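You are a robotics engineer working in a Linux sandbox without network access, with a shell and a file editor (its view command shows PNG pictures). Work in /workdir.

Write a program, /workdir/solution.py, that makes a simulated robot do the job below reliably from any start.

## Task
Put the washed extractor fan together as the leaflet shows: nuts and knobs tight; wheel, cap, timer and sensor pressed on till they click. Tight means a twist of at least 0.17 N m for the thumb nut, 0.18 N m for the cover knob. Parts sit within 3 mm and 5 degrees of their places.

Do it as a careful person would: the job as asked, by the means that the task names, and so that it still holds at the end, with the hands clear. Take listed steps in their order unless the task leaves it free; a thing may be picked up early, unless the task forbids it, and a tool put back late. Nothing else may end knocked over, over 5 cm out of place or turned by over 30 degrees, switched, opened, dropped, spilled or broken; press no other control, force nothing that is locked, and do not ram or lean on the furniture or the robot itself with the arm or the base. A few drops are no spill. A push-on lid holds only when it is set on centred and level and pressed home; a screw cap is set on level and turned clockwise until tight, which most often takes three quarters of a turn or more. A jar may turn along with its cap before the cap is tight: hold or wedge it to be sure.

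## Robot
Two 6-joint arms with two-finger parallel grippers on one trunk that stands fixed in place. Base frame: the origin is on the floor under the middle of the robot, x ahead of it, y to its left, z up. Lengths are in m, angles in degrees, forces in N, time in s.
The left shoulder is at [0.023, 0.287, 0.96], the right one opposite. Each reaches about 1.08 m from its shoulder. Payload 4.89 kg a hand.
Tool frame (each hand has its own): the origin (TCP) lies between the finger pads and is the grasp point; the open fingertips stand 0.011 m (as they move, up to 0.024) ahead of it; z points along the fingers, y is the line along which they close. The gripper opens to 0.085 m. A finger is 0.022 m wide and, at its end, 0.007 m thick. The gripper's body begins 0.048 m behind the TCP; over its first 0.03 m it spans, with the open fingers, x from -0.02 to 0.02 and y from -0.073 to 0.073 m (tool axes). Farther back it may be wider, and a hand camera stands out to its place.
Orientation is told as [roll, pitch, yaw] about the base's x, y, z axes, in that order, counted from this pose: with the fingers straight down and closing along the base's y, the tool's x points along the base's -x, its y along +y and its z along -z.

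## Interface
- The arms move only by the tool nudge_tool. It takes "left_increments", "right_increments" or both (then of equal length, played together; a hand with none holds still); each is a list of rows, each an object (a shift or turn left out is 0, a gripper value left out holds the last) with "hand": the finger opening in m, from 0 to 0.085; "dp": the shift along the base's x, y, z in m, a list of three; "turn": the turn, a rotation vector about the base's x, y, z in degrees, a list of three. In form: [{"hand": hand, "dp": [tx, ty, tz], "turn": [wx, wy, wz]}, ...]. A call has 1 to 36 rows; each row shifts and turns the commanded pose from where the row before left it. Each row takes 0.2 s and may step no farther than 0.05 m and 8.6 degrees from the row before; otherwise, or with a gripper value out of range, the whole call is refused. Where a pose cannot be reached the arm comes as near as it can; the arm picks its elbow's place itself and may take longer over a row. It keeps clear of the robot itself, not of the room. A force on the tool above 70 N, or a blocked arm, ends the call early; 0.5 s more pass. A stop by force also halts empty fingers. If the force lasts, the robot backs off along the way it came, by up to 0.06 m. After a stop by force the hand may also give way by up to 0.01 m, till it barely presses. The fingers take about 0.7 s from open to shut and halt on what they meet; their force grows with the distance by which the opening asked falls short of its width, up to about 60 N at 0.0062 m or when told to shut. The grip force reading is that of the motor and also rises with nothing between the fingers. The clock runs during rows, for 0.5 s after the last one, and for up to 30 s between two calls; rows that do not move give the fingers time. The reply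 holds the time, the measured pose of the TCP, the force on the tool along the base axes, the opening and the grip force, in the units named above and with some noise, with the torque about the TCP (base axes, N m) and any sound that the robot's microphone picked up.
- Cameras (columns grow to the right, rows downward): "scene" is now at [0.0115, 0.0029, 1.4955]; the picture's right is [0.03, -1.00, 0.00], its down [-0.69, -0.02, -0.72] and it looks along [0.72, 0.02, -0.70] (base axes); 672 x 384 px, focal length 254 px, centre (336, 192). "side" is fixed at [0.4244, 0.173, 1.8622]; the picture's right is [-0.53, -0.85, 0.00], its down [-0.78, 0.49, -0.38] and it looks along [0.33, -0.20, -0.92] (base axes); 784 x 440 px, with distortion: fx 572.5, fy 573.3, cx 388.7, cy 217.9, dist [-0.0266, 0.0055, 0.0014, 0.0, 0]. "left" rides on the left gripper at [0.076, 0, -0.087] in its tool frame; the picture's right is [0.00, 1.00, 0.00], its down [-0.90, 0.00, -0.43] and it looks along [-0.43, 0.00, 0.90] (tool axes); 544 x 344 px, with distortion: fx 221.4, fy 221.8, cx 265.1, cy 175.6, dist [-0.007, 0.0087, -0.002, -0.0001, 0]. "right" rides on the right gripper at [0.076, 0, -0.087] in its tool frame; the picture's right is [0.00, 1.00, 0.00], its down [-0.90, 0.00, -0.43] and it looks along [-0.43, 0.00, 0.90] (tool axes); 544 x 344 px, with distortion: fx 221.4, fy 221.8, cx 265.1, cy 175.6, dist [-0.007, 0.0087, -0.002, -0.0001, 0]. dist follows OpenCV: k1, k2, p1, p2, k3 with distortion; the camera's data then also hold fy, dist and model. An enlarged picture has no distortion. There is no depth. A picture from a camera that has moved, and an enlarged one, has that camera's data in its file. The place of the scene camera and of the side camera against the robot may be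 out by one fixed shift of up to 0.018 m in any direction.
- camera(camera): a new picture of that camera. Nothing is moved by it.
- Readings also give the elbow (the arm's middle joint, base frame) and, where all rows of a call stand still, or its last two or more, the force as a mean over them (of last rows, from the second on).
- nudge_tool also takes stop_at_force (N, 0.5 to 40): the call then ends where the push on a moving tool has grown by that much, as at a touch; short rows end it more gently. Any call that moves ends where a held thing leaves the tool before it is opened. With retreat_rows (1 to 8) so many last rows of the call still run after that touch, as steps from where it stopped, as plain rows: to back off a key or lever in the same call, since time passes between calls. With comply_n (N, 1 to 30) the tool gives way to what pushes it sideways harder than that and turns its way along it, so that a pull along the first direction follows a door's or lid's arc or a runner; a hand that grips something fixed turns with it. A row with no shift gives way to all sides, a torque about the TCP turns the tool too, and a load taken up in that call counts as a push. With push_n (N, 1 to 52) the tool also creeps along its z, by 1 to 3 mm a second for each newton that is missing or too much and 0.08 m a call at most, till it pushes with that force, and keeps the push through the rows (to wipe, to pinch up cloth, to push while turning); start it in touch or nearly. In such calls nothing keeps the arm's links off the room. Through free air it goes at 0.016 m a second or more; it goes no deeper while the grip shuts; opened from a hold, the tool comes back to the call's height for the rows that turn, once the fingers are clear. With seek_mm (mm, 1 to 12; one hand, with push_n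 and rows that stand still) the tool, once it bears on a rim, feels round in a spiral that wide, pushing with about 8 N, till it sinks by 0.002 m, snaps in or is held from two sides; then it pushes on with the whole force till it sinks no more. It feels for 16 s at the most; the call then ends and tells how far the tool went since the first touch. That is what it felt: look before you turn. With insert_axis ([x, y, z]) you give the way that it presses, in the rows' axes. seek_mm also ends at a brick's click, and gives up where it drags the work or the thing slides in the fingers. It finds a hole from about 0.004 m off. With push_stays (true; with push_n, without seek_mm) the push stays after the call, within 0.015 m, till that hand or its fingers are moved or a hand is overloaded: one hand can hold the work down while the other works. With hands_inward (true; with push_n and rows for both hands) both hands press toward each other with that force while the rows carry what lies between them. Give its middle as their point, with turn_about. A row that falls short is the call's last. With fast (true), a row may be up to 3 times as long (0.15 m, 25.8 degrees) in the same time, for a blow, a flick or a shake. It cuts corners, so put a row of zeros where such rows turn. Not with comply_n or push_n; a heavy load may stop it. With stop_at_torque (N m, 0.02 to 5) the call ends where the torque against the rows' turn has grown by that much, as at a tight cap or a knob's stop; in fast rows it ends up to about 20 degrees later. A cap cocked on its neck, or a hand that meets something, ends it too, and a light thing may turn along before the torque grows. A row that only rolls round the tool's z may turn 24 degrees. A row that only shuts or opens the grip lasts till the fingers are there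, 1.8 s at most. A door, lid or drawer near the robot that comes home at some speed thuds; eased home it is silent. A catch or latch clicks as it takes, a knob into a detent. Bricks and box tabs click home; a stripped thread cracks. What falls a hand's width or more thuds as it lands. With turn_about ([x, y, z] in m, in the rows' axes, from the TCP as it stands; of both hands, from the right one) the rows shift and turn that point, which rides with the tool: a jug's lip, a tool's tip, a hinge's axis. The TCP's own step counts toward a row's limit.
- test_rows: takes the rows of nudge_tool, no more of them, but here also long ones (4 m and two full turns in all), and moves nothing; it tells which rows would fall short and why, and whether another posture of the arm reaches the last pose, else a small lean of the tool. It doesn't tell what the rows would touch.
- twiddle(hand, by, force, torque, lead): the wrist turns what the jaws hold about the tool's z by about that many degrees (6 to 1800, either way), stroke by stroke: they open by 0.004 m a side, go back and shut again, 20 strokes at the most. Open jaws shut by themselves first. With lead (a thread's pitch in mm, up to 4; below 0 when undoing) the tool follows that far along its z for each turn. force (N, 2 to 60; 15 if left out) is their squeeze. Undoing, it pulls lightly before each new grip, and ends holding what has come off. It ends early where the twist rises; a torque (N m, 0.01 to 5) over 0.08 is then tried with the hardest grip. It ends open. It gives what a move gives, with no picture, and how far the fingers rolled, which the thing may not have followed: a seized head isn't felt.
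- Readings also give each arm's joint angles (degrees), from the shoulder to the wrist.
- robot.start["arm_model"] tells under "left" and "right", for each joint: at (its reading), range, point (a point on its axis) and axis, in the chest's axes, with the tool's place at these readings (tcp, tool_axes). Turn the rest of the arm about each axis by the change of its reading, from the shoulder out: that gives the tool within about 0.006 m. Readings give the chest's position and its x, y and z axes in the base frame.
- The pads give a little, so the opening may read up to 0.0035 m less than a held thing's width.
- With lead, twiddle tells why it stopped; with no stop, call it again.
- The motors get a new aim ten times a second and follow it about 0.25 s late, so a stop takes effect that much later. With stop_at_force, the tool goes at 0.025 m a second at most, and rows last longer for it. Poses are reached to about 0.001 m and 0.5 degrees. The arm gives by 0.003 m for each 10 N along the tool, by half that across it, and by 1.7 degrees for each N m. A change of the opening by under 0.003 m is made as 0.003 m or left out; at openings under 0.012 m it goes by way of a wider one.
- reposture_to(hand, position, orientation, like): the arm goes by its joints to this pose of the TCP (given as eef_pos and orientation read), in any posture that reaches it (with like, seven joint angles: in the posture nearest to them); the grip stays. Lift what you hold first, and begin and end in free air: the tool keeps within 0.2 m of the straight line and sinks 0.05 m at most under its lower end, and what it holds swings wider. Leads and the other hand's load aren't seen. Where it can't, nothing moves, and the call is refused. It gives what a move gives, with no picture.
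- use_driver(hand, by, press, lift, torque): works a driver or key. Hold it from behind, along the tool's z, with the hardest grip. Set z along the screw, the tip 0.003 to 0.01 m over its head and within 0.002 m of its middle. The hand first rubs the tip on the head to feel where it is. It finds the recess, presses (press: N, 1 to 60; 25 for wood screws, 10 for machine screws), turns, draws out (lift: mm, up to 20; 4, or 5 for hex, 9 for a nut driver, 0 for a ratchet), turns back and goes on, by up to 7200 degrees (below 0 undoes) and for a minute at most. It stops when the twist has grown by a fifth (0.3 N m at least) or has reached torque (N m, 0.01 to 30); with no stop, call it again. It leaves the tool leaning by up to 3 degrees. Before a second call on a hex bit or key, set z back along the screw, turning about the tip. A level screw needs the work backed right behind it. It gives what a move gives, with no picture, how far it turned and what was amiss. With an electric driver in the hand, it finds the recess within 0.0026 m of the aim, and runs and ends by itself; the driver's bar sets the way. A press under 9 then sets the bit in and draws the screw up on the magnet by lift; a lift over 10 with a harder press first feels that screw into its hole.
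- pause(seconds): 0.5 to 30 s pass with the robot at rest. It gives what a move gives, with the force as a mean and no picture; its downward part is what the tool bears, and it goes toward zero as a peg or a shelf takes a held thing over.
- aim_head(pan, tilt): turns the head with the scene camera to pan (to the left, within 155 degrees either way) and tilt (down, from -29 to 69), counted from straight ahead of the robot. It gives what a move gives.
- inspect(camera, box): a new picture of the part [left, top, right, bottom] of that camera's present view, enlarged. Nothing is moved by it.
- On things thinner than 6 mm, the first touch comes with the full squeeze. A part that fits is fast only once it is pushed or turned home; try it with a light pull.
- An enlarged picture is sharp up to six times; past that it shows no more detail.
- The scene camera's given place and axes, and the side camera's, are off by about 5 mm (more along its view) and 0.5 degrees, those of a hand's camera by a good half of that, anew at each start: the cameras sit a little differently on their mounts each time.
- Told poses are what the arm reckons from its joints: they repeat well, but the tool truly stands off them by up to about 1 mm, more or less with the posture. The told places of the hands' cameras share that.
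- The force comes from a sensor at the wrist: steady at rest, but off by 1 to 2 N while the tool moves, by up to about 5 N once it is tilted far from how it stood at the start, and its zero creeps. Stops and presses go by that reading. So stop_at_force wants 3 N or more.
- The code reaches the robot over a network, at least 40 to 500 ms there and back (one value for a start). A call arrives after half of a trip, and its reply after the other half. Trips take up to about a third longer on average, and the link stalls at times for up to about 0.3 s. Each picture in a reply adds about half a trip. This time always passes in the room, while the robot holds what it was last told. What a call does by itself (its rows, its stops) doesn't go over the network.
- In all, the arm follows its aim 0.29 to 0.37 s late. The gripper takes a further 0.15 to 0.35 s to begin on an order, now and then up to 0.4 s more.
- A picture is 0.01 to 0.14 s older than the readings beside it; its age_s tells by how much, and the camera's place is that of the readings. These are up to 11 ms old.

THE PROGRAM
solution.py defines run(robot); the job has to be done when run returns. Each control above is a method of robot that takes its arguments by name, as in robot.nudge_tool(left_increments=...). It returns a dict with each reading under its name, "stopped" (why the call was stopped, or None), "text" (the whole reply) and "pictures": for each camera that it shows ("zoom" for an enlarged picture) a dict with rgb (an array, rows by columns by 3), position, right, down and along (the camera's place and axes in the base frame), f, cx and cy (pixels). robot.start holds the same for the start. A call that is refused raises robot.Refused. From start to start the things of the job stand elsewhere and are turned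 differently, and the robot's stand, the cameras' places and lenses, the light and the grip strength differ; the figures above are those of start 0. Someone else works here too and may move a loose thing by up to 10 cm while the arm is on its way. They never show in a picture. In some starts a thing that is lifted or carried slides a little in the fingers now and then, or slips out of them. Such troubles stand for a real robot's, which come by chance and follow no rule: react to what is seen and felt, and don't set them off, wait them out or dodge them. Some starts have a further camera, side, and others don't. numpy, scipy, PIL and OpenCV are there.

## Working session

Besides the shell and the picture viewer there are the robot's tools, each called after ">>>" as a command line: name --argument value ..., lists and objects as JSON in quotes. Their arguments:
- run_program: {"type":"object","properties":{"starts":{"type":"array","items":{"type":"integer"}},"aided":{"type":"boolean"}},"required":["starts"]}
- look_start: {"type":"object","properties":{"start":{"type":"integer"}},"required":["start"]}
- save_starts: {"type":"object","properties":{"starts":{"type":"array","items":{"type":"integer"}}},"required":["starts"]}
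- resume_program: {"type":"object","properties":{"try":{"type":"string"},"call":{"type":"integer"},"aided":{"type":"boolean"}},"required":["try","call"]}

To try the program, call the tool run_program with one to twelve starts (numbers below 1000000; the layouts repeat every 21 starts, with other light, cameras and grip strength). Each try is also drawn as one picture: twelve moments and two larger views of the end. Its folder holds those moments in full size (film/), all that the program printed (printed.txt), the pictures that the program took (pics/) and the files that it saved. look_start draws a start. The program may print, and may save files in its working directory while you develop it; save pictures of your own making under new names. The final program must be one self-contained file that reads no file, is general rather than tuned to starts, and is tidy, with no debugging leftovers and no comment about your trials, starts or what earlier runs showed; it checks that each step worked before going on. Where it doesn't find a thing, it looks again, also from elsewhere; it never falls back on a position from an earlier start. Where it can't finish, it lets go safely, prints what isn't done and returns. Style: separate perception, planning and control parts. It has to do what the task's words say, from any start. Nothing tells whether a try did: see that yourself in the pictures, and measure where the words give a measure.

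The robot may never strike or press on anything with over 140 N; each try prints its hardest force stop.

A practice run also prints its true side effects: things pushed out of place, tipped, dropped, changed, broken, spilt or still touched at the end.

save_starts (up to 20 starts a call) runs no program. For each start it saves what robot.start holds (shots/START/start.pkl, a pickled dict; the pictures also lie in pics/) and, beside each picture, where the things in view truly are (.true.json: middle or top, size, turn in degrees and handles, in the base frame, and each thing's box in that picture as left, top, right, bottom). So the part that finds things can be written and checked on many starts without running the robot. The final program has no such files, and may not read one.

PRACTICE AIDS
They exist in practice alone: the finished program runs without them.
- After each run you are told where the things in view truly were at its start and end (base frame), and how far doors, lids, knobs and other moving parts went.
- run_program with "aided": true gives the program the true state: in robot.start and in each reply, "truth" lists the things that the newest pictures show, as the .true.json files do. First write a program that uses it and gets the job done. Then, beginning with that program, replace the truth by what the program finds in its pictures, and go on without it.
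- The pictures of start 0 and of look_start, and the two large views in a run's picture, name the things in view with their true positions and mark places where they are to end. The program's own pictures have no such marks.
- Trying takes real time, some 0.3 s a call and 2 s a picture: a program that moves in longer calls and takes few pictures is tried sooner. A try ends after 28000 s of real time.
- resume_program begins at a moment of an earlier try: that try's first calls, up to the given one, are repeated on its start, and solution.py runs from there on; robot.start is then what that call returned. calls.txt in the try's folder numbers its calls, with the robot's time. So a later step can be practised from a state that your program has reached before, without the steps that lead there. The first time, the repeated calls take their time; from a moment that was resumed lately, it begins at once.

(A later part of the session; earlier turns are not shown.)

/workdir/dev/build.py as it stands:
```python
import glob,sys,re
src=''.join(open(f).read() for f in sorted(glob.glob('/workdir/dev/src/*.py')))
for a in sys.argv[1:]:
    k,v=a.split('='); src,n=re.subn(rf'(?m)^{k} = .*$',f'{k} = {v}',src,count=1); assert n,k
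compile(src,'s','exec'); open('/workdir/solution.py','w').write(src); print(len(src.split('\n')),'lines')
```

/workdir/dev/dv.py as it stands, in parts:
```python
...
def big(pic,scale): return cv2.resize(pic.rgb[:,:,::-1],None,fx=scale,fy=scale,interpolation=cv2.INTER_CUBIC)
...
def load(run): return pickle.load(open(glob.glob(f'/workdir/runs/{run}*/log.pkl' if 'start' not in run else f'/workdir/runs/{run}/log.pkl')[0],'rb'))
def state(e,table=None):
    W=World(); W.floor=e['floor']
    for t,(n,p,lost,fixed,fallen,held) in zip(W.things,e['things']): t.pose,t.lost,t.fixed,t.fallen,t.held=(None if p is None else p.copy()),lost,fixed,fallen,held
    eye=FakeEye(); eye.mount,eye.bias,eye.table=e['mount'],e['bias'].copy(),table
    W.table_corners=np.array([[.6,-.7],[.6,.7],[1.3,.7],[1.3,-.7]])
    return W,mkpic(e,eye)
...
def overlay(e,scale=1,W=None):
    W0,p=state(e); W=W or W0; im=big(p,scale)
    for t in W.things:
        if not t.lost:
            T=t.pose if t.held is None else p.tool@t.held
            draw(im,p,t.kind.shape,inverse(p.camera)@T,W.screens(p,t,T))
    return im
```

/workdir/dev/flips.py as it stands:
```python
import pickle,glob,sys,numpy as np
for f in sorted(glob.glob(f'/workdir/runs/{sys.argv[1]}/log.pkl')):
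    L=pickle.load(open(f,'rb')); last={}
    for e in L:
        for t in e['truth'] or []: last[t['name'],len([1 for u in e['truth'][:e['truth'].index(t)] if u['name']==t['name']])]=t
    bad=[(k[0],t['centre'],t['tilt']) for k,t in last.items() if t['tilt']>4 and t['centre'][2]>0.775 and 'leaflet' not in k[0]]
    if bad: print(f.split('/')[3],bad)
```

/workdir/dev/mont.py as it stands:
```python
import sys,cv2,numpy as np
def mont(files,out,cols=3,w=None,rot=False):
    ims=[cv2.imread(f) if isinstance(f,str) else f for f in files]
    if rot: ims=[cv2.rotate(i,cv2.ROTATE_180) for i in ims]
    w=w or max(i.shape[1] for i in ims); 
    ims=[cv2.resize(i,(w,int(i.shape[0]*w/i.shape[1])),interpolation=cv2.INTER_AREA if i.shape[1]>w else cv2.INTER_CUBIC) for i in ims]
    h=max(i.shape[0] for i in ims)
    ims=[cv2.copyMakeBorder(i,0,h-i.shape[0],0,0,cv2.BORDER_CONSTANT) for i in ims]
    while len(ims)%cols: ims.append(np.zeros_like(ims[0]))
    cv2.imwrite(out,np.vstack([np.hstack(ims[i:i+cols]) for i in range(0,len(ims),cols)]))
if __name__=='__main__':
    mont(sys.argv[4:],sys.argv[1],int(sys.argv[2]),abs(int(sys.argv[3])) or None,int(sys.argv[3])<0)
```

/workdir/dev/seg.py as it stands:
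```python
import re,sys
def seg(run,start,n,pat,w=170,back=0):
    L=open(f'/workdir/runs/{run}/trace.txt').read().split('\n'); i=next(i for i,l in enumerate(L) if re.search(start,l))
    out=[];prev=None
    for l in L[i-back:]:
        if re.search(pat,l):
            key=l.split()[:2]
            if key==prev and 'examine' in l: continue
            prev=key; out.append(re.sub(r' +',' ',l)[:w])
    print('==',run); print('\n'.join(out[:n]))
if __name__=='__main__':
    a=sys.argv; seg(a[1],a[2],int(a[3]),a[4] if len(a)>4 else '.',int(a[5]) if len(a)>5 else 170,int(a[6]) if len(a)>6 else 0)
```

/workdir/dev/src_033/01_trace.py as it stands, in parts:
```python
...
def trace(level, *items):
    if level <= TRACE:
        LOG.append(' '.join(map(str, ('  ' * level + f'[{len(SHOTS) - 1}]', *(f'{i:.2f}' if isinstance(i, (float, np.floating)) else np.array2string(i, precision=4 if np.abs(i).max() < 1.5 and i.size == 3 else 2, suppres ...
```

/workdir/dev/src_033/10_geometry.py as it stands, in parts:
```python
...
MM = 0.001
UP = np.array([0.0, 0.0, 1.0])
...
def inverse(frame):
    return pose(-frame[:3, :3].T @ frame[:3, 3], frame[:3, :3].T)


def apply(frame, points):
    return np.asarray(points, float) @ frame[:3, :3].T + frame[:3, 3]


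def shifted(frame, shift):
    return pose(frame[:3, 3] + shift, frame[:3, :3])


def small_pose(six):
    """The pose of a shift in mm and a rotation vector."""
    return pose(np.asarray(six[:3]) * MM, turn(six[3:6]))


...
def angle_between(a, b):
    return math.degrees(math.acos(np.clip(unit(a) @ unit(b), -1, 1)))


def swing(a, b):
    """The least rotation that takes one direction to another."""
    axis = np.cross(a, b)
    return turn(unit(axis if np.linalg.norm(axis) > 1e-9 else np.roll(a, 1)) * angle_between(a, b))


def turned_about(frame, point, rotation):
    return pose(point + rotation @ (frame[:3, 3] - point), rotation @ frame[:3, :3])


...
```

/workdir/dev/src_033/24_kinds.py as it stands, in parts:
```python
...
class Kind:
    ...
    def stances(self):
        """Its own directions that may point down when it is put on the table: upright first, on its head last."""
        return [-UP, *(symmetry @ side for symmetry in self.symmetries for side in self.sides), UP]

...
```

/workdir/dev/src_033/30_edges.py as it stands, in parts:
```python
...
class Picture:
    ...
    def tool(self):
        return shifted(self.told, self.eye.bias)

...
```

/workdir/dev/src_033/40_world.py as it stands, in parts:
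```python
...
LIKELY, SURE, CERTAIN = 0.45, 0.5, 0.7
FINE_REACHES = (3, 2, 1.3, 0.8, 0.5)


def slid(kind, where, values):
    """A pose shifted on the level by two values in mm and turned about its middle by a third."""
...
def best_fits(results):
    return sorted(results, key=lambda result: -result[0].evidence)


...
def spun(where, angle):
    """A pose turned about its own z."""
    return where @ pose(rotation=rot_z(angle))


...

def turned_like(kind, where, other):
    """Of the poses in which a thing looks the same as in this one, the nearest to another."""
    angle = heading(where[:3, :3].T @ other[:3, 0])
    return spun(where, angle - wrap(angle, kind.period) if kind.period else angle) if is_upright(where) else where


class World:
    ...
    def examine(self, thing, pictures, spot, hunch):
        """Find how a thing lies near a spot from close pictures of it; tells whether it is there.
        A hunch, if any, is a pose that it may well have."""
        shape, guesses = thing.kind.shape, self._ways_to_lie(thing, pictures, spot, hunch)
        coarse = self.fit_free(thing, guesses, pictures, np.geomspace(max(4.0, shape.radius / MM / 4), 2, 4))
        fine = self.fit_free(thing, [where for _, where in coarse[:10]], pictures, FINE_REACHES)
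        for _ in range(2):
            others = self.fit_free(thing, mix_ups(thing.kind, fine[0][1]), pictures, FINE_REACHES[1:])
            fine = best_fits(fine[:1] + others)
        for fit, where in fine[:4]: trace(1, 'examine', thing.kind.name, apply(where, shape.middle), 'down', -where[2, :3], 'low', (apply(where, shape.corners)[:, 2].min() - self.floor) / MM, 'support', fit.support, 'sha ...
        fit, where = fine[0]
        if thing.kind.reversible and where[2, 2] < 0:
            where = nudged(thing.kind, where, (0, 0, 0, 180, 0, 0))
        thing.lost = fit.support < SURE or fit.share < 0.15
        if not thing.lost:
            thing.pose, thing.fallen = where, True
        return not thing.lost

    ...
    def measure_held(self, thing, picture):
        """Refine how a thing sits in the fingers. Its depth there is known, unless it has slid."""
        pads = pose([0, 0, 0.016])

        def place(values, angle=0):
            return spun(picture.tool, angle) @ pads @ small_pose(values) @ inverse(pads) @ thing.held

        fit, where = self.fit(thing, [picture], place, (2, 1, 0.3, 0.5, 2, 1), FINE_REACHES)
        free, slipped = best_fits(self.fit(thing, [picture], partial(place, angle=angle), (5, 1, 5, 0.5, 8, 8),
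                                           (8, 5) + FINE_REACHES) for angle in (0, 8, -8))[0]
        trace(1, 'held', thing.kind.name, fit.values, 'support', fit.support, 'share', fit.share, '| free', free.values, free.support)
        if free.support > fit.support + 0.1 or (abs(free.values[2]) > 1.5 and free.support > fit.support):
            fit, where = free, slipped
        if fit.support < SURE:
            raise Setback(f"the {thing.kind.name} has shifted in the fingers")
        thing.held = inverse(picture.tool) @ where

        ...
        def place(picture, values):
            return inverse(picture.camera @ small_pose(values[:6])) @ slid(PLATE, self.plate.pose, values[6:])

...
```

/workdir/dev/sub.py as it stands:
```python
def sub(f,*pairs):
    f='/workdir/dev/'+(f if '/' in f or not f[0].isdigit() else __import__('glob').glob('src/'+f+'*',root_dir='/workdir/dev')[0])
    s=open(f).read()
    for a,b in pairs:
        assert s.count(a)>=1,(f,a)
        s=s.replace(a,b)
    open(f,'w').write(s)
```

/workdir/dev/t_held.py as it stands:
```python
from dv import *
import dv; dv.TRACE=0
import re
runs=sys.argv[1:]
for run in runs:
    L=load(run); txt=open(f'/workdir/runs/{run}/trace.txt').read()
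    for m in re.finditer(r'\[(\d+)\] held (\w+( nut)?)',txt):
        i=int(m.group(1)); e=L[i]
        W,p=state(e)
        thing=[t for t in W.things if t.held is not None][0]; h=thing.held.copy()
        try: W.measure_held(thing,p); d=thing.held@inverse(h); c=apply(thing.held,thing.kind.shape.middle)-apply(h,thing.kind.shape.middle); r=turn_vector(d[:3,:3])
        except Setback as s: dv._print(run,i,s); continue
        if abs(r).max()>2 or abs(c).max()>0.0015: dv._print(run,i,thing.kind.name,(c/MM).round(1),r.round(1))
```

```bash
cd /workdir/dev; cat > summ.sh <<'EOF'
cd /workdir/dev; R=$1
python flips.py "$R*"
echo twists; grep -h "twist" ../runs/${R}_start*/trace.txt | awk '{printf "%s ",$3}'; echo
echo snaps; grep -c "heard: snap" ../runs/${R}_start*/trace.txt | sed 's/.*://' | tr '\n' ' '; echo
echo other sounds; grep -h -o "heard: [a-z, ]*" ../runs/${R}_start*/trace.txt | grep -v snap | sort | uniq -c
echo seeks; grep -h -B14 "sought to" ../runs/${R}_start*/trace.txt | grep -o "held [a-z]*" | sort | uniq -c | tr '\n' ' '; echo
EOF
bash summ.sh 034; python seg.py 034_start73 'plan cover' 60 'plan|held|inserted|sought|Trying|examine|measure|seated|DONE|heard|left the' 200; python seg.py 034_start67 'plan timer' 50 'plan|held|inserted|sought|Trying|examine|seated|DONE|heard|left the' 200
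```

```text
twists
0.43 0.31 0.50 0.52 0.33 0.45 0.39 0.51 0.39 0.43 0.47 0.43 0.30 0.40 0.46 0.55 0.36 0.33 0.55 0.49 0.33 0.27 0.36 0.53 0.51 0.45 0.37 0.46 0.53 0.42 0.44 0.52 0.58 0.43 0.45 0.51 0.19 0.55 0.39 0.32 0.50 0.54 0.44 0.33 0.48 0.48 0.54 0.37 0.42 0.59 
snaps
4 4 4 4 4 4 4 4 4 4 4 4 
other sounds
      1 heard: thud stopped in row 
seeks
      1 held cap       2 held cover       8 held from       2 held knob       4 held sensor       1 held thumb 
== 034_start73
[76] plan cover left cost 0.56 gap 23.00 grasp [ 0. 0. 0. -18.19] to [0.7649 0.0002 0.764 ] [ 0. 0. 0. -89.92] True
 [78] measure cover support 0.77 share 0.38 moved [2.63 2.98] turn 0.54
[78] plan cover left cost 0.56 gap 23.00 grasp [ 0. 0. 0. -17.65] to [0.7649 0.0002 0.764 ] [ 0. 0. 0. -89.92] True
 [79] measure cover support 0.70 share 0.27 moved [ 0.45 -0.01] turn 0.08
 [80] held cover [-0.65 0.07 0.01 -0.06 -0.39 -0.1 ] support 0.47 share 0.19 | free [-0.64 -0.03 0.23 -0.02 -0.59 -0.28] 0.48
Trying again: the cover has shifted in the fingers
 [86] examine cover [0.8405 0.3404 0.7992] down [-0.0014 0.0049 -1. ] low 0.42 support 0.88 share 0.43 evidence 470.27
[86] plan cover left cost 0.58 gap 23.00 grasp [-0.28 -0. 0. 0.09] to [0.7649 0.0002 0.764 ] [ 0.08 0. 0. -89.92] True
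 [88] measure cover support 0.79 share 0.38 moved [ 0.1 -0.09] turn 0.02
[88] plan cover left cost 0.58 gap 23.00 grasp [-0.28 -0. 0. 0.11] to [0.7649 0.0002 0.764 ] [ 0.08 0. 0. -89.92] True
 [89] measure cover support 0.46 share 0.27 moved [-1.36 -0.42] turn 0.02
Trying again: the cover is not where it was
 [95] examine cover [0.8408 0.3405 0.799 ] down [ 0.0013 0.0052 -1. ] low 0.20 support 0.85 share 0.42 evidence 425.49
[95] plan cover left cost 0.59 gap 23.00 grasp [-0.3 -0. 0. 0.08] to [0.7649 0.0002 0.764 ] [ -0.07 -0. 0. -89.92] True
 [97] measure cover support 0.76 share 0.38 moved [-0.1 -0.27] turn 0.09
[97] plan cover left cost 0.59 gap 23.00 grasp [-0.3 -0. 0. 0.17] to [0.7649 0.0002 0.764 ] [ -0.07 -0. 0. -89.92] True
 [98] measure cover support 0.60 share 0.27 moved [ 0.04 -0.01] turn 0.08
 [98] left 1118.50 28 [0.868 0.2503 0.9187] [ 0. 0.1 -20.7] F [-0.6 0.2 0.5] T -0.01 gap 0.00 stopped in row 6: the held thing left the tool
Trying again: something slipped from the left hand
 [104] examine cover [0.852 0.3156 0.7991] down [ 0.0058 0.001 -1. ] low 0.16 support 0.84 share 0.43 evidence 429.16
[104] plan cover left cost 0.57 gap 23.00 grasp [-0.06 0. 0. -4.06] to [0.7649 0.0002 0.764 ] [ -0.33 -0. 0. -89.92] True
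 [106] measure cover support 0.77 share 0.38 moved [-0.66 -0.09] turn 0.09
[106] plan cover left cost 0.57 gap 23.00 grasp [-0.06 0. 0. -3.97] to [0.7649 0.0002 0.764 ] [ -0.33 -0. 0. -89.92] True
 [107] measure cover support 0.50 share 0.26 moved [ 0.12 -0.23] turn 0.34
 [108] held cover [ 0.05 -0.35 -0.12 0.16 -0.25 0.33] support 0.75 share 0.19 | free [ 0.11 0.24 0.9 0.03 0.31 -8.1 ] 0.76
[108] inserted to 0.82 off [ 0.14 -1.03]
 [109] seated cover [-0.02 0.33 -0.01 -0.53 -0.13 0.59] height -0.00 support 0.75 share 0.28
[109] DONE cover -0.00 1201.60
[109] plan knob left cost 0.50 gap 39.30 grasp [ 0. 0. 0. -0.38] to [0.7647 0.0922 0.8635] [ 0. 0. 0. -14.92] True
 [111] measure knob support 0.84 share 0.65 moved [-0.27 -0.1 ] turn -9.77
[111] plan knob left cost 0.50 gap 39.30 grasp [ 0. 0. 0. -11.32] to [0.7647 0.0922 0.8635] [ 0. 0. 0. -14.92] True
 [112] measure knob support 0.81 share 0.63 moved [0.31 0.18] turn -0.22
 [113] held knob [ 0.31 -0.11 -0.02 0.03 -0.46 -0.04] support 0.88 share 0.56 | free [ 0.59 -0.09 -0.46 0.01 0.14 -0.56] 0.90
[113] inserted to 9.63 off [ 0.23 -0.32]
 [113] left 1238.90 2 {'push_n': 10, 'seek_mm': 4, 'insert_axis': [0, 0, -1]} [0.7656 0.0916 0.8972] [ 0. -0.1 -15.3] F [-0.5 -0.2 1.1] T 0.01 gap 29.60 the left tool went since the first touch: [-0.0
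[113] sought to 5.62 off [ 0.62 -0.67]
 [114] seated knob [ 0.48 0.01 -1.45 0.4 0.85 -0.12] height 4.55 support 0.82 share 0.64
 [115] seated knob [ 0.47 0.02 -5.01 0.53 0.76 -0.44] height -2.00 support 0.72 share 0.64
 [116] seated knob [ 0.54 -0.23 -4.16 0.52 0.83 -1.83] height -1.15 support 0.80 share 0.65
[116] DONE knob -1.15 1350.40
[116] plan knob right cost 0.50 gap 39.30 grasp [ 0. 0. 0. 30.03] to [ 0.765 -0.0918 0.8635] [ 0. 0. 0. 15.08] True
 [118] measure knob support 0.86 share 0.65 moved [-0.16 -0.05] turn 6.29
[118] plan knob right cost 0.50 gap 39.30 grasp [ 0. 0. 0. 38.05] to [ 0.765 -0.0918 0.8635] [ 0. 0. 0. 15.08] True
 [119] measure knob support 0.85 share 0.64 moved [-0.1 0.24] turn -0.11
 [120] held knob [ 0.1 0.25 0. -0.02 -0.15 0.01] support 0.89 share 0.56 | free [ 0.27 0.29 -0.29 0.02 0.93 0.44] 0.90
[120] inserted to 5.69 off [-0.1 0.49]
 [121] seated knob [ 0.05 -0.25 -0.86 0.24 0.07 -0.04] height 5.14 support 0.89 share 0.64
 [122] seated knob [ 0.18 -0.26 -3.99 0.29 0.13 2.34] height -0.99 support 0.88 share 0.64
 [123] seated knob [ 0.04 -0.19 -3.75 -0.02 -0.07 2.18] height -0.75 support 0.83 share 0.64
[123] DONE knob -0.75 1495.30
== 034_start67
[66] plan timer right cost 8.20 gap 46.00 grasp [-28.6 -34.74 0. -39.46] to [ 0.71 -0.16 0.74] [ 31.82 31.82 0. -45. ] False
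[68] plan timer right cost 11.96 gap 46.00 grasp [ 19.1 23.13 0. 140.45] to [ 0.71 -0.16 0.74] [ 51.96 30. 0. -60. ] False
 [70] held timer [ 0.9 -0.09 0.02 -0. 0.07 0.02] support 0.00 share 0.71 | free [-2.69 -0.05 -2.92 0.01 0.71 0.18] 0.48
Trying again: the timer has shifted in the fingers
 [76] examine timer [ 0.741 -0.1644 0.7534] down [-0.0006 1. 0.0004] low 0.37 support 0.86 share 0.94 evidence 352.63
[76] plan timer right cost 7.93 gap 46.00 grasp [ 11.69 -43.45 0. 15.01] to [ 0.72 -0.17 0.74] [ 31.84 31.84 0. -45. ] False
[78] plan timer right cost 7.93 gap 46.00 grasp [ 11.61 -43.48 0. 14.9 ] to [ 0.72 -0.17 0.74] [ 31.84 31.84 0. -45. ] False
 [80] held timer [ 0.13 0.01 0.01 0.05 -0.37 -0.13] support 0.89 share 0.67 | free [-0.08 0.02 0.34 0.04 -0.5 -0.19] 0.84
 [86] examine timer [ 0.7205 -0.1693 0.7575] down [-0.0001 -0.002 -1. ] low 0.50 support 0.80 share 1.00 evidence 327.69
[86] plan timer right cost 0.88 gap 36.00 grasp [ 0.08 0.08 0. 45.41] to [ 0.8655 -0.0105 0.764 ] [-0. -0. 0. 90.03] True
[88] plan timer right cost 0.88 gap 36.00 grasp [ 0.08 0.08 0. 45.65] to [ 0.8655 -0.0105 0.764 ] [-0. -0. 0. 90.03] True
 [90] held timer [ 0.17 -0.1 0. -0.02 -0.48 -0.01] support 0.91 share 0.75 | free [ 0.2 -0.15 -0.04 0.02 -0.48 -7.66] 0.91
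[90] inserted to 6.42 off [0.24 0.23]
 [90] right 1185.00 3 {'push_n': 26, 'insert_axis': [0, 0, -1]} [ 0.8653 -0.0116 0.806 ] [-0.4 0.2 89.8] F [-2.2 -2.5 21.5] T 0.00 gap 25.90 heard: snap
 [91] seated timer [-0.22 -0.02 -2.35 -0.06 0.52 -0.08] height 0.66 support 0.93 share 0.82
[91] DONE timer 0.66 1192.80
[91] plan filter right cost 0.60 gap 70.00 grasp [ 0. 0. 0. -42.28] to [ 0.7775 -0.0025 0.764 ] [ 0. 0. 0. 90.03] True
[93] plan filter right cost 0.60 gap 70.00 grasp [ 0. 0. 0. -42.4] to [ 0.7775 -0.0025 0.764 ] [ 0. 0. 0. 90.03] True
 [94] right 1214.20 33 [ 0.6896 -0.1311 0.8215] [-0.2 -0.3 61.1] F [ 0.4 -0.1 0.4] T -0.02 gap 38.10 stopped in row 17: the held thing left the tool
Trying again: something slipped from the right hand
 [100] examine filter [ 0.71 -0.1707 0.7647] down [-0.0016 -0.0017 -1. ] low -0.34 support 0.79 share 0.76 evidence 402.45
[100] plan filter right cost 0.57 gap 70.00 grasp [ 0.08 0.05 0. 31.22] to [ 0.7775 -0.0025 0.764 ] [-0.09 -0. 0. 90.03] True
[102] plan filter right cost 0.57 gap 70.00 grasp [ 0.08 0.05 0. 31.35] to [ 0.7775 -0.0025 0.764 ] [-0.09 -0. 0. 90.03] True
 [104] held filter [-0.52 -0.14 -0.21 -0. 0.37 -0.03] support 0.83 share 0.64 | free [-0.03 -0.13 -1. 0.02 0.15 7.97] 0.88
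[104] inserted to 0.13 off [0. 0.52]
 [105] seated filter [ 0.11 0.19 0.94 -0.03 0.02 0.23] height 0.94 support 0.89 share 0.49
[105] DONE filter 0.94 1315.40
[105] plan cover left cost 0.57 gap 23.00 grasp [ 0. 0. 0. -12.59] to [0.8154 0.0495 0.764 ] [ 0. 0. 0. -89.97] True
[107] plan cover left cost 0.57 gap 23.00 grasp [ 0. 0. 0. -12.6] to [0.8154 0.0495 0.764 ] [ 0. 0. 0. -89.97] True
 [109] held cover [-0.4 0.23 0.03 -0.16 -0.97 0.14] support 0.39 share 0.20 | free [-0.36 0.06 4.36 0.04 -0.12 0.04] 0.85
[109] inserted to -0.06 off [-0.01 0.46]
 [110] seated cover [ 0.04 0.02 0.23 0.29 0.08 -0.13] height 0.23 support 0.83 share 0.28
[110] DONE cover 0.23 1360.30
[110] plan knob left cost 0.50 gap 39.30 grasp [0. 0. 0. 3.85] to [0.8154 0.1415 0.8635] [ 0. 0. 0. -14.97] True
[112] plan knob left cost 0.50 gap 39.30 grasp [0. 0. 0. 6.11] to [0.8154 0.1415 0.8635] [ 0. 0. 0. -14.97] True
 [114] held knob [-1.77 0.01 -0.05 -0.01 1.15 0.03] support 0.67 share 0.56 | free [ 0.85 0.05 -4.58 0.01 -0.36 0.27] 0.94
[114] inserted to 6.29 off [ 0.07 -0.34]
 [115] seated knob [ 0.31 -0.1 -0.54 0.26 0.43 0.12] height 5.46 support 0.88 share 0.63
 [116] seated knob [ 0.31 -0.15 -3.7 0.3 0.41 -1.53] height -0.70 support 0.86 share 0.63
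 [117] seated knob [ 0.46 -0.23 -3.47 0.49 0.59 -2.16] height -0.47 support 0.82 share 0.64
[117] DONE knob -0.47 1500.20
[117] plan knob left cost 0.70 gap 39.30 grasp [ 0. 0. 0. -13.9] to [ 0.8155 -0.0425 0.8635] [ 0. 0. 0. -29.97] True
[119] plan knob left cost 0.70 gap 39.30 grasp [ 0. 0. 0. -3.83] to [ 0.8155 -0.0425 0.8635] [ 0. 0. 0. -29.97] True
 [121] held knob [ 0.29 0.03 -0.1 -0.02 -0.42 0.03] support 0.89 share 0.54 | free [ 0.89 0.06 -0.9 0. 0.66 0.31] 0.92
[121] inserted to 5.80 off [ 0.32 -0.41]
 [122] seated knob [ 0.02 0.04 3.44 -0. -0.05 -0.42] height 6.44 support 0.92 share 0.66
 [123] seated knob [ 0.17 0.06 -5.5 0.01 -0.03 1.03] height 0.50 support 0.94 share 0.66
 [124] seated knob [-0.05 -0.19 -2.69 0.02 -0.14 -4.69] height 0.31 support 0.86 share 0.64
[124] DONE knob 0.31 1651.80
```

```bash
cd /workdir/dev; python - <<'EOF'
from dv import *
import dv; dv.TRACE=0
L=load('034_start73')
ims=[]
for i in (80,89):
    W,p=state(L[i]); ims.append(np.hstack([big(p,1),overlay(L[i],1)]))
w=min(i.shape[1] for i in ims)
cv2.imwrite('/tmp/a.png',cv2.resize(np.vstack([cv2.resize(i,(w,int(i.shape[0]*w/i.shape[1]))) for i in ims]),None,fx=1500/w,fy=1500/w))
EOF
cd ../runs; grep -h "measure cover\|held cover\|seated cover" 03[234]_start*/trace.txt | sed -E 's/.*\] (measure|held|seated) cover.* support ([0-9.]+) share ([0-9.]+).*/\1 \2 \3/' | awk '{k=$1 (($1=="measure")?(($3>0.32)?"high":"low"):""); s[k]=s[k]" "$2} END{for(k in s)print k,s[k]}'
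```

```text
measurelow  0.77 0.77 0.70 0.79 0.68 0.76 0.69 0.76 0.76 0.75 0.82 0.78 0.82 0.79 0.83 0.74 0.75 0.82 0.75 0.76 0.73 0.75 0.82 0.83 0.75 0.47 0.51 0.75 0.76 0.75 0.79 0.75 0.73 0.84 0.84 0.75 0.68 0.70 0.46 0.60 0.50 0.80
seated  0.79 0.69 0.79 0.74 0.79 0.86 0.74 0.81 0.80 0.78 0.74 0.81 0.71 0.72 0.81 0.80 0.80 0.86 0.80 0.86 0.78 0.86 0.70 0.80 0.87 0.84 0.83 0.77 0.79 0.78 0.68 0.86 0.75 0.81
held  0.74 0.85 0.80 0.77 0.78 0.91 0.86 0.74 0.26 0.85 0.79 0.32 0.88 0.84 0.87 0.74 0.84 0.87 0.87 0.91 0.48 0.87 0.65 0.82 0.86 0.84 0.39 0.82 0.50 0.89 0.75 0.90 0.47 0.75 0.81
measurehigh  0.90 0.89 0.80 0.85 0.82 0.91 0.85 0.88 0.84 0.72 0.85 0.86 0.90 0.86 0.87 0.84 0.84 0.89 0.69 0.89 0.57 0.68 0.84 0.77 0.68 0.81 0.85 0.89 0.85 0.66 0.62 0.63 0.40 0.89 0.81 0.77 0.79 0.76 0.77 0.92
```

View /tmp/a.png

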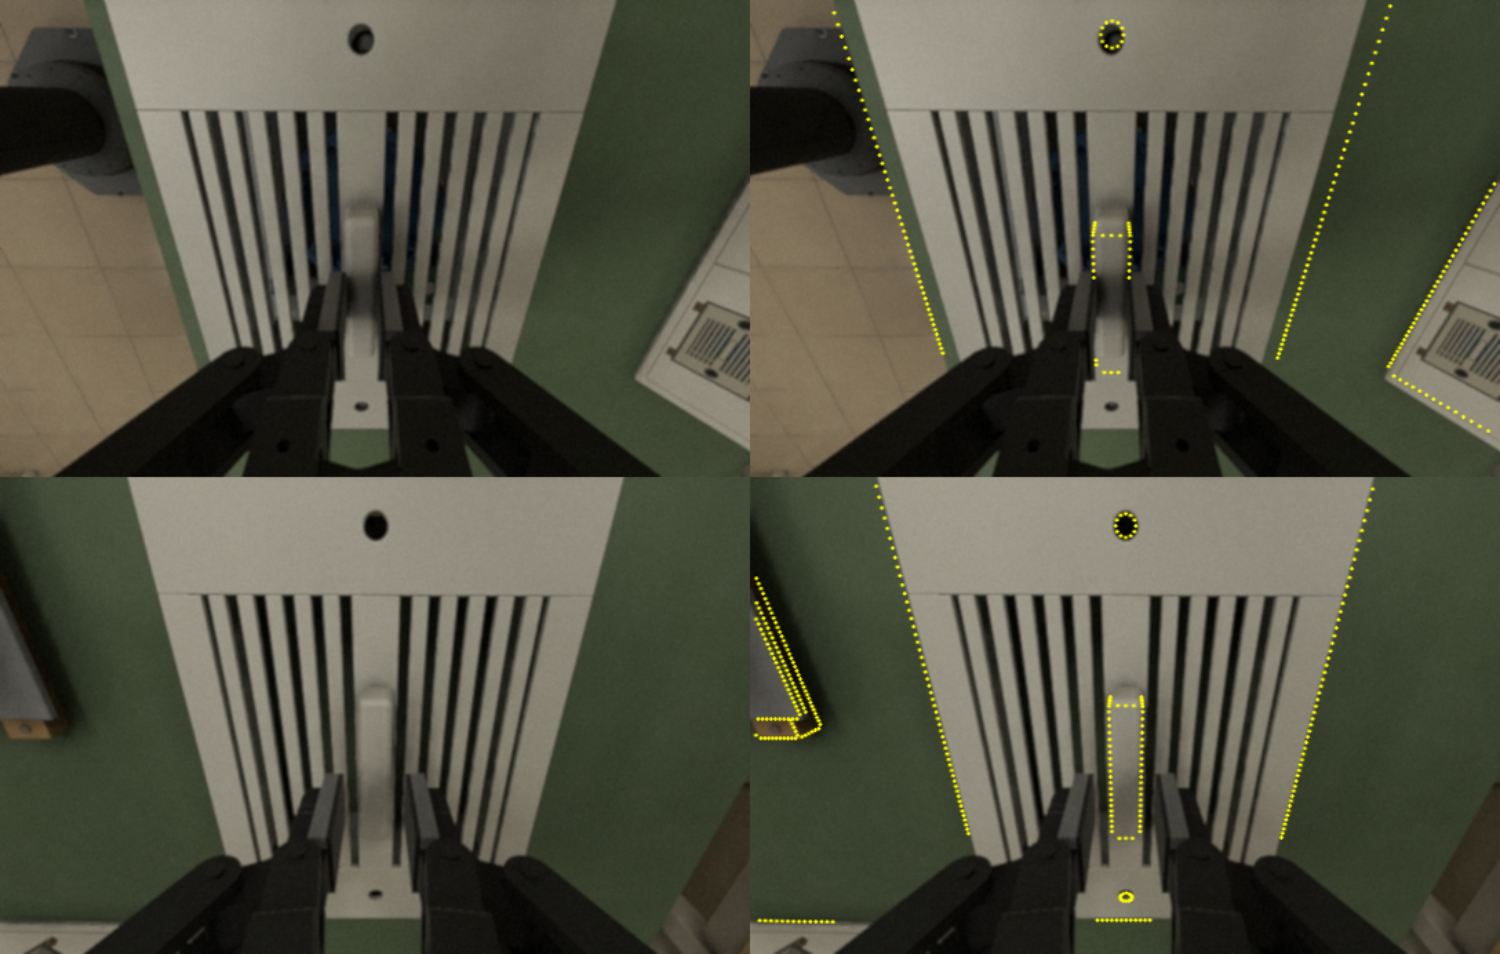

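```bash
cd /workdir/dev; python - <<'EOF'
from sub import sub
sub('40',('''        def place(values, angle=0):
            return spun(picture.tool, angle) @ pads @ small_pose(values) @ inverse(pads) @ thing.held

        fit, where = self.fit(thing, [picture], place, (2, 1, 0.3, 0.5, 2, 1), FINE_REACHES)
        free, slipped = best_fits(self.fit(thing, [picture], partial(place, angle=angle), (5, 1, 5, 0.5, 8, 8),
                                           (8, 5) + FINE_REACHES) for angle in (0, 8, -8))[0]
''','''        def place(slip, values):
            return picture.tool @ pads @ small_pose(slip + values) @ inverse(pads) @ thing.held

        fit, where = self.fit(thing, [picture], partial(place, 0), (2, 1, 0.3, 0.5, 2, 1), FINE_REACHES)
        free, slipped = best_fits(self.fit(thing, [picture], partial(place, slip), (5, 1, 5, 0.5, 8, 8),
                                           (8, 5) + FINE_REACHES) for slip in SLIPS)[0]
        slid_along = abs(apply(slipped - where, thing.kind.shape.middle) @ picture.tool[:3, 2])
'''),
('''(abs(free.values[2]) > 1.5 and free.support > fit.support)''','''(slid_along > 1.5 * MM and free.support > fit.support)'''),
('''FINE_REACHES = (3, 2, 1.3, 0.8, 0.5)
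''','''FINE_REACHES = (3, 2, 1.3, 0.8, 0.5)
# how a thing may have shifted (mm) and turned in the fingers, in the tool's axes
SLIPS = ((0, 0, 0, 0, 0, 0), (0, 0, 8, 0, 0, 0), (0, 0, 0, 0, 0, 8), (0, 0, 0, 0, 0, -8))
'''),
('''            thing.pose, thing.fallen = where, True
''','''            thing.pose, thing.fallen = settled(thing.kind, where, self.floor), True
'''),
('''def turned_like(kind''','''def settled(kind, where, floor):
    """A pose, made exact if in it a thing all but rests on a floor in one of its stances."""
    down = max((where[:3, :3] @ stance for stance in kind.stances), key=lambda direction: -direction[2])
    level = turned_about(where, apply(where, kind.shape.middle), swing(down, -UP))
    height = apply(level, kind.shape.corners)[:, 2].min() - floor
    return shifted(level, -UP * height) if angle_between(down, -UP) < 2 and abs(height) < 1.5 * MM else where


def turned_like(kind'''))
EOF
python t_held.py 034_start73 034_start67 034_start63 034_start65 034_start69 032_start15 > /tmp/h1.txt & python t_held.py 033_start3 033_start15 033_start31 033_start40 034_start70 034_start71 034_start72 > /tmp/h2.txt; wait; cat /tmp/h1.txt /tmp/h2.txt
```

```text
034_start73 27 motor [0.3 0.2 2.4] [-0.1  0.  -1.6]
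034_start73 32 thumb nut [-1.6 -0.1  2.2] [ 0.  -1.5 -0.3]
034_start73 39 thumb nut [-1.6  0.2  1.8] [-0.  -1.2  0.3]
034_start73 80 cover [ 0.8 -0.1 10.5] [ 0.  -0.  -0.1]
034_start67 70 the timer has shifted in the fingers
034_start67 109 cover [-0.5  0.   4.4] [ 0.  -0.1  0. ]
034_start67 114 knob [ 0.8  0.  -4.6] [ 0.  -0.4  0.3]
034_start63 27 motor [-0.   0.4  1.4] [0.  0.9 3.2]
034_start63 32 thumb nut [-1.6  0.2 -0. ] [ 0.  -0.5 -0. ]
034_start63 47 wheel [-0.3  0.1  4.2] [-0.   0.1  8. ]
034_start63 98 cover [ 0.7 -0.   1.7] [-0.   0.5  0.3]
034_start65 111 knob [ 0.5 -0.1 -2.9] [-0.   0.4 -1.2]
034_start69 47 thumb nut [-1.1 -0.1  1.6] [-0.  -1.3 -0.3]
034_start69 96 cover [-0.1  0.1  5.8] [-0.  -0.1 -0.1]
034_start69 117 knob [ 1.2  0.  -1.7] [0.  1.9 1.2]
032_start15 27 motor [0.1 0.  0.6] [-0.2  0.1  5. ]
032_start15 28 motor [-0.3  0.1 -0.2] [-0.1  0.  11. ]
032_start15 29 motor [-0.7 -0.  -0.9] [ 0.4  8.1 12.3]
032_start15 105 sensor [-0.9  0.1  1.6] [ 0.   2.2 -0.2]
032_start15 120 timer [ 0.5  0.  -0.2] [-0.   2.7 -0.1]
032_start15 129 filter [-0.1  0.1  3.3] [-0.  -0.1 -0.2]
033_start3 27 motor [-0.1 -0.1  3.7] [-0.1  1.3  1.8]
033_start3 63 sensor [ 1.8 -0.3 -0. ] [ 0.  -0.1 -0.1]
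033_start3 104 knob [ 0.8 -0.2 -4.1] [ 0.  -1.   1.7]
033_start15 27 motor [-0.3  0.1  0.7] [ 0.1 -0.3 -4.1]
033_start15 88 filter [0.2 0.2 2.2] [-0.   0.5 -0. ]
033_start15 105 knob [ 0.   0.2 -2.4] [ 0.  -1.7  2.2]
033_start31 91 timer [-0.6 -0.2  2.3] [-0.   1.8 -0.3]
033_start40 49 thumb nut [-1.1  0.3  2.5] [ 0.   3.7 -4.2]
034_start70 85 knob [ 0.5 -0.  -1.6] [-0.  -0.6  0.2]
```

```bash
cd /workdir/dev; cp -r src src_034; python build.py ATTEMPTS=8; python final.py
```

```text
2396 lines
2290 lines
used once: ['run']
debug words: ['time.']
```

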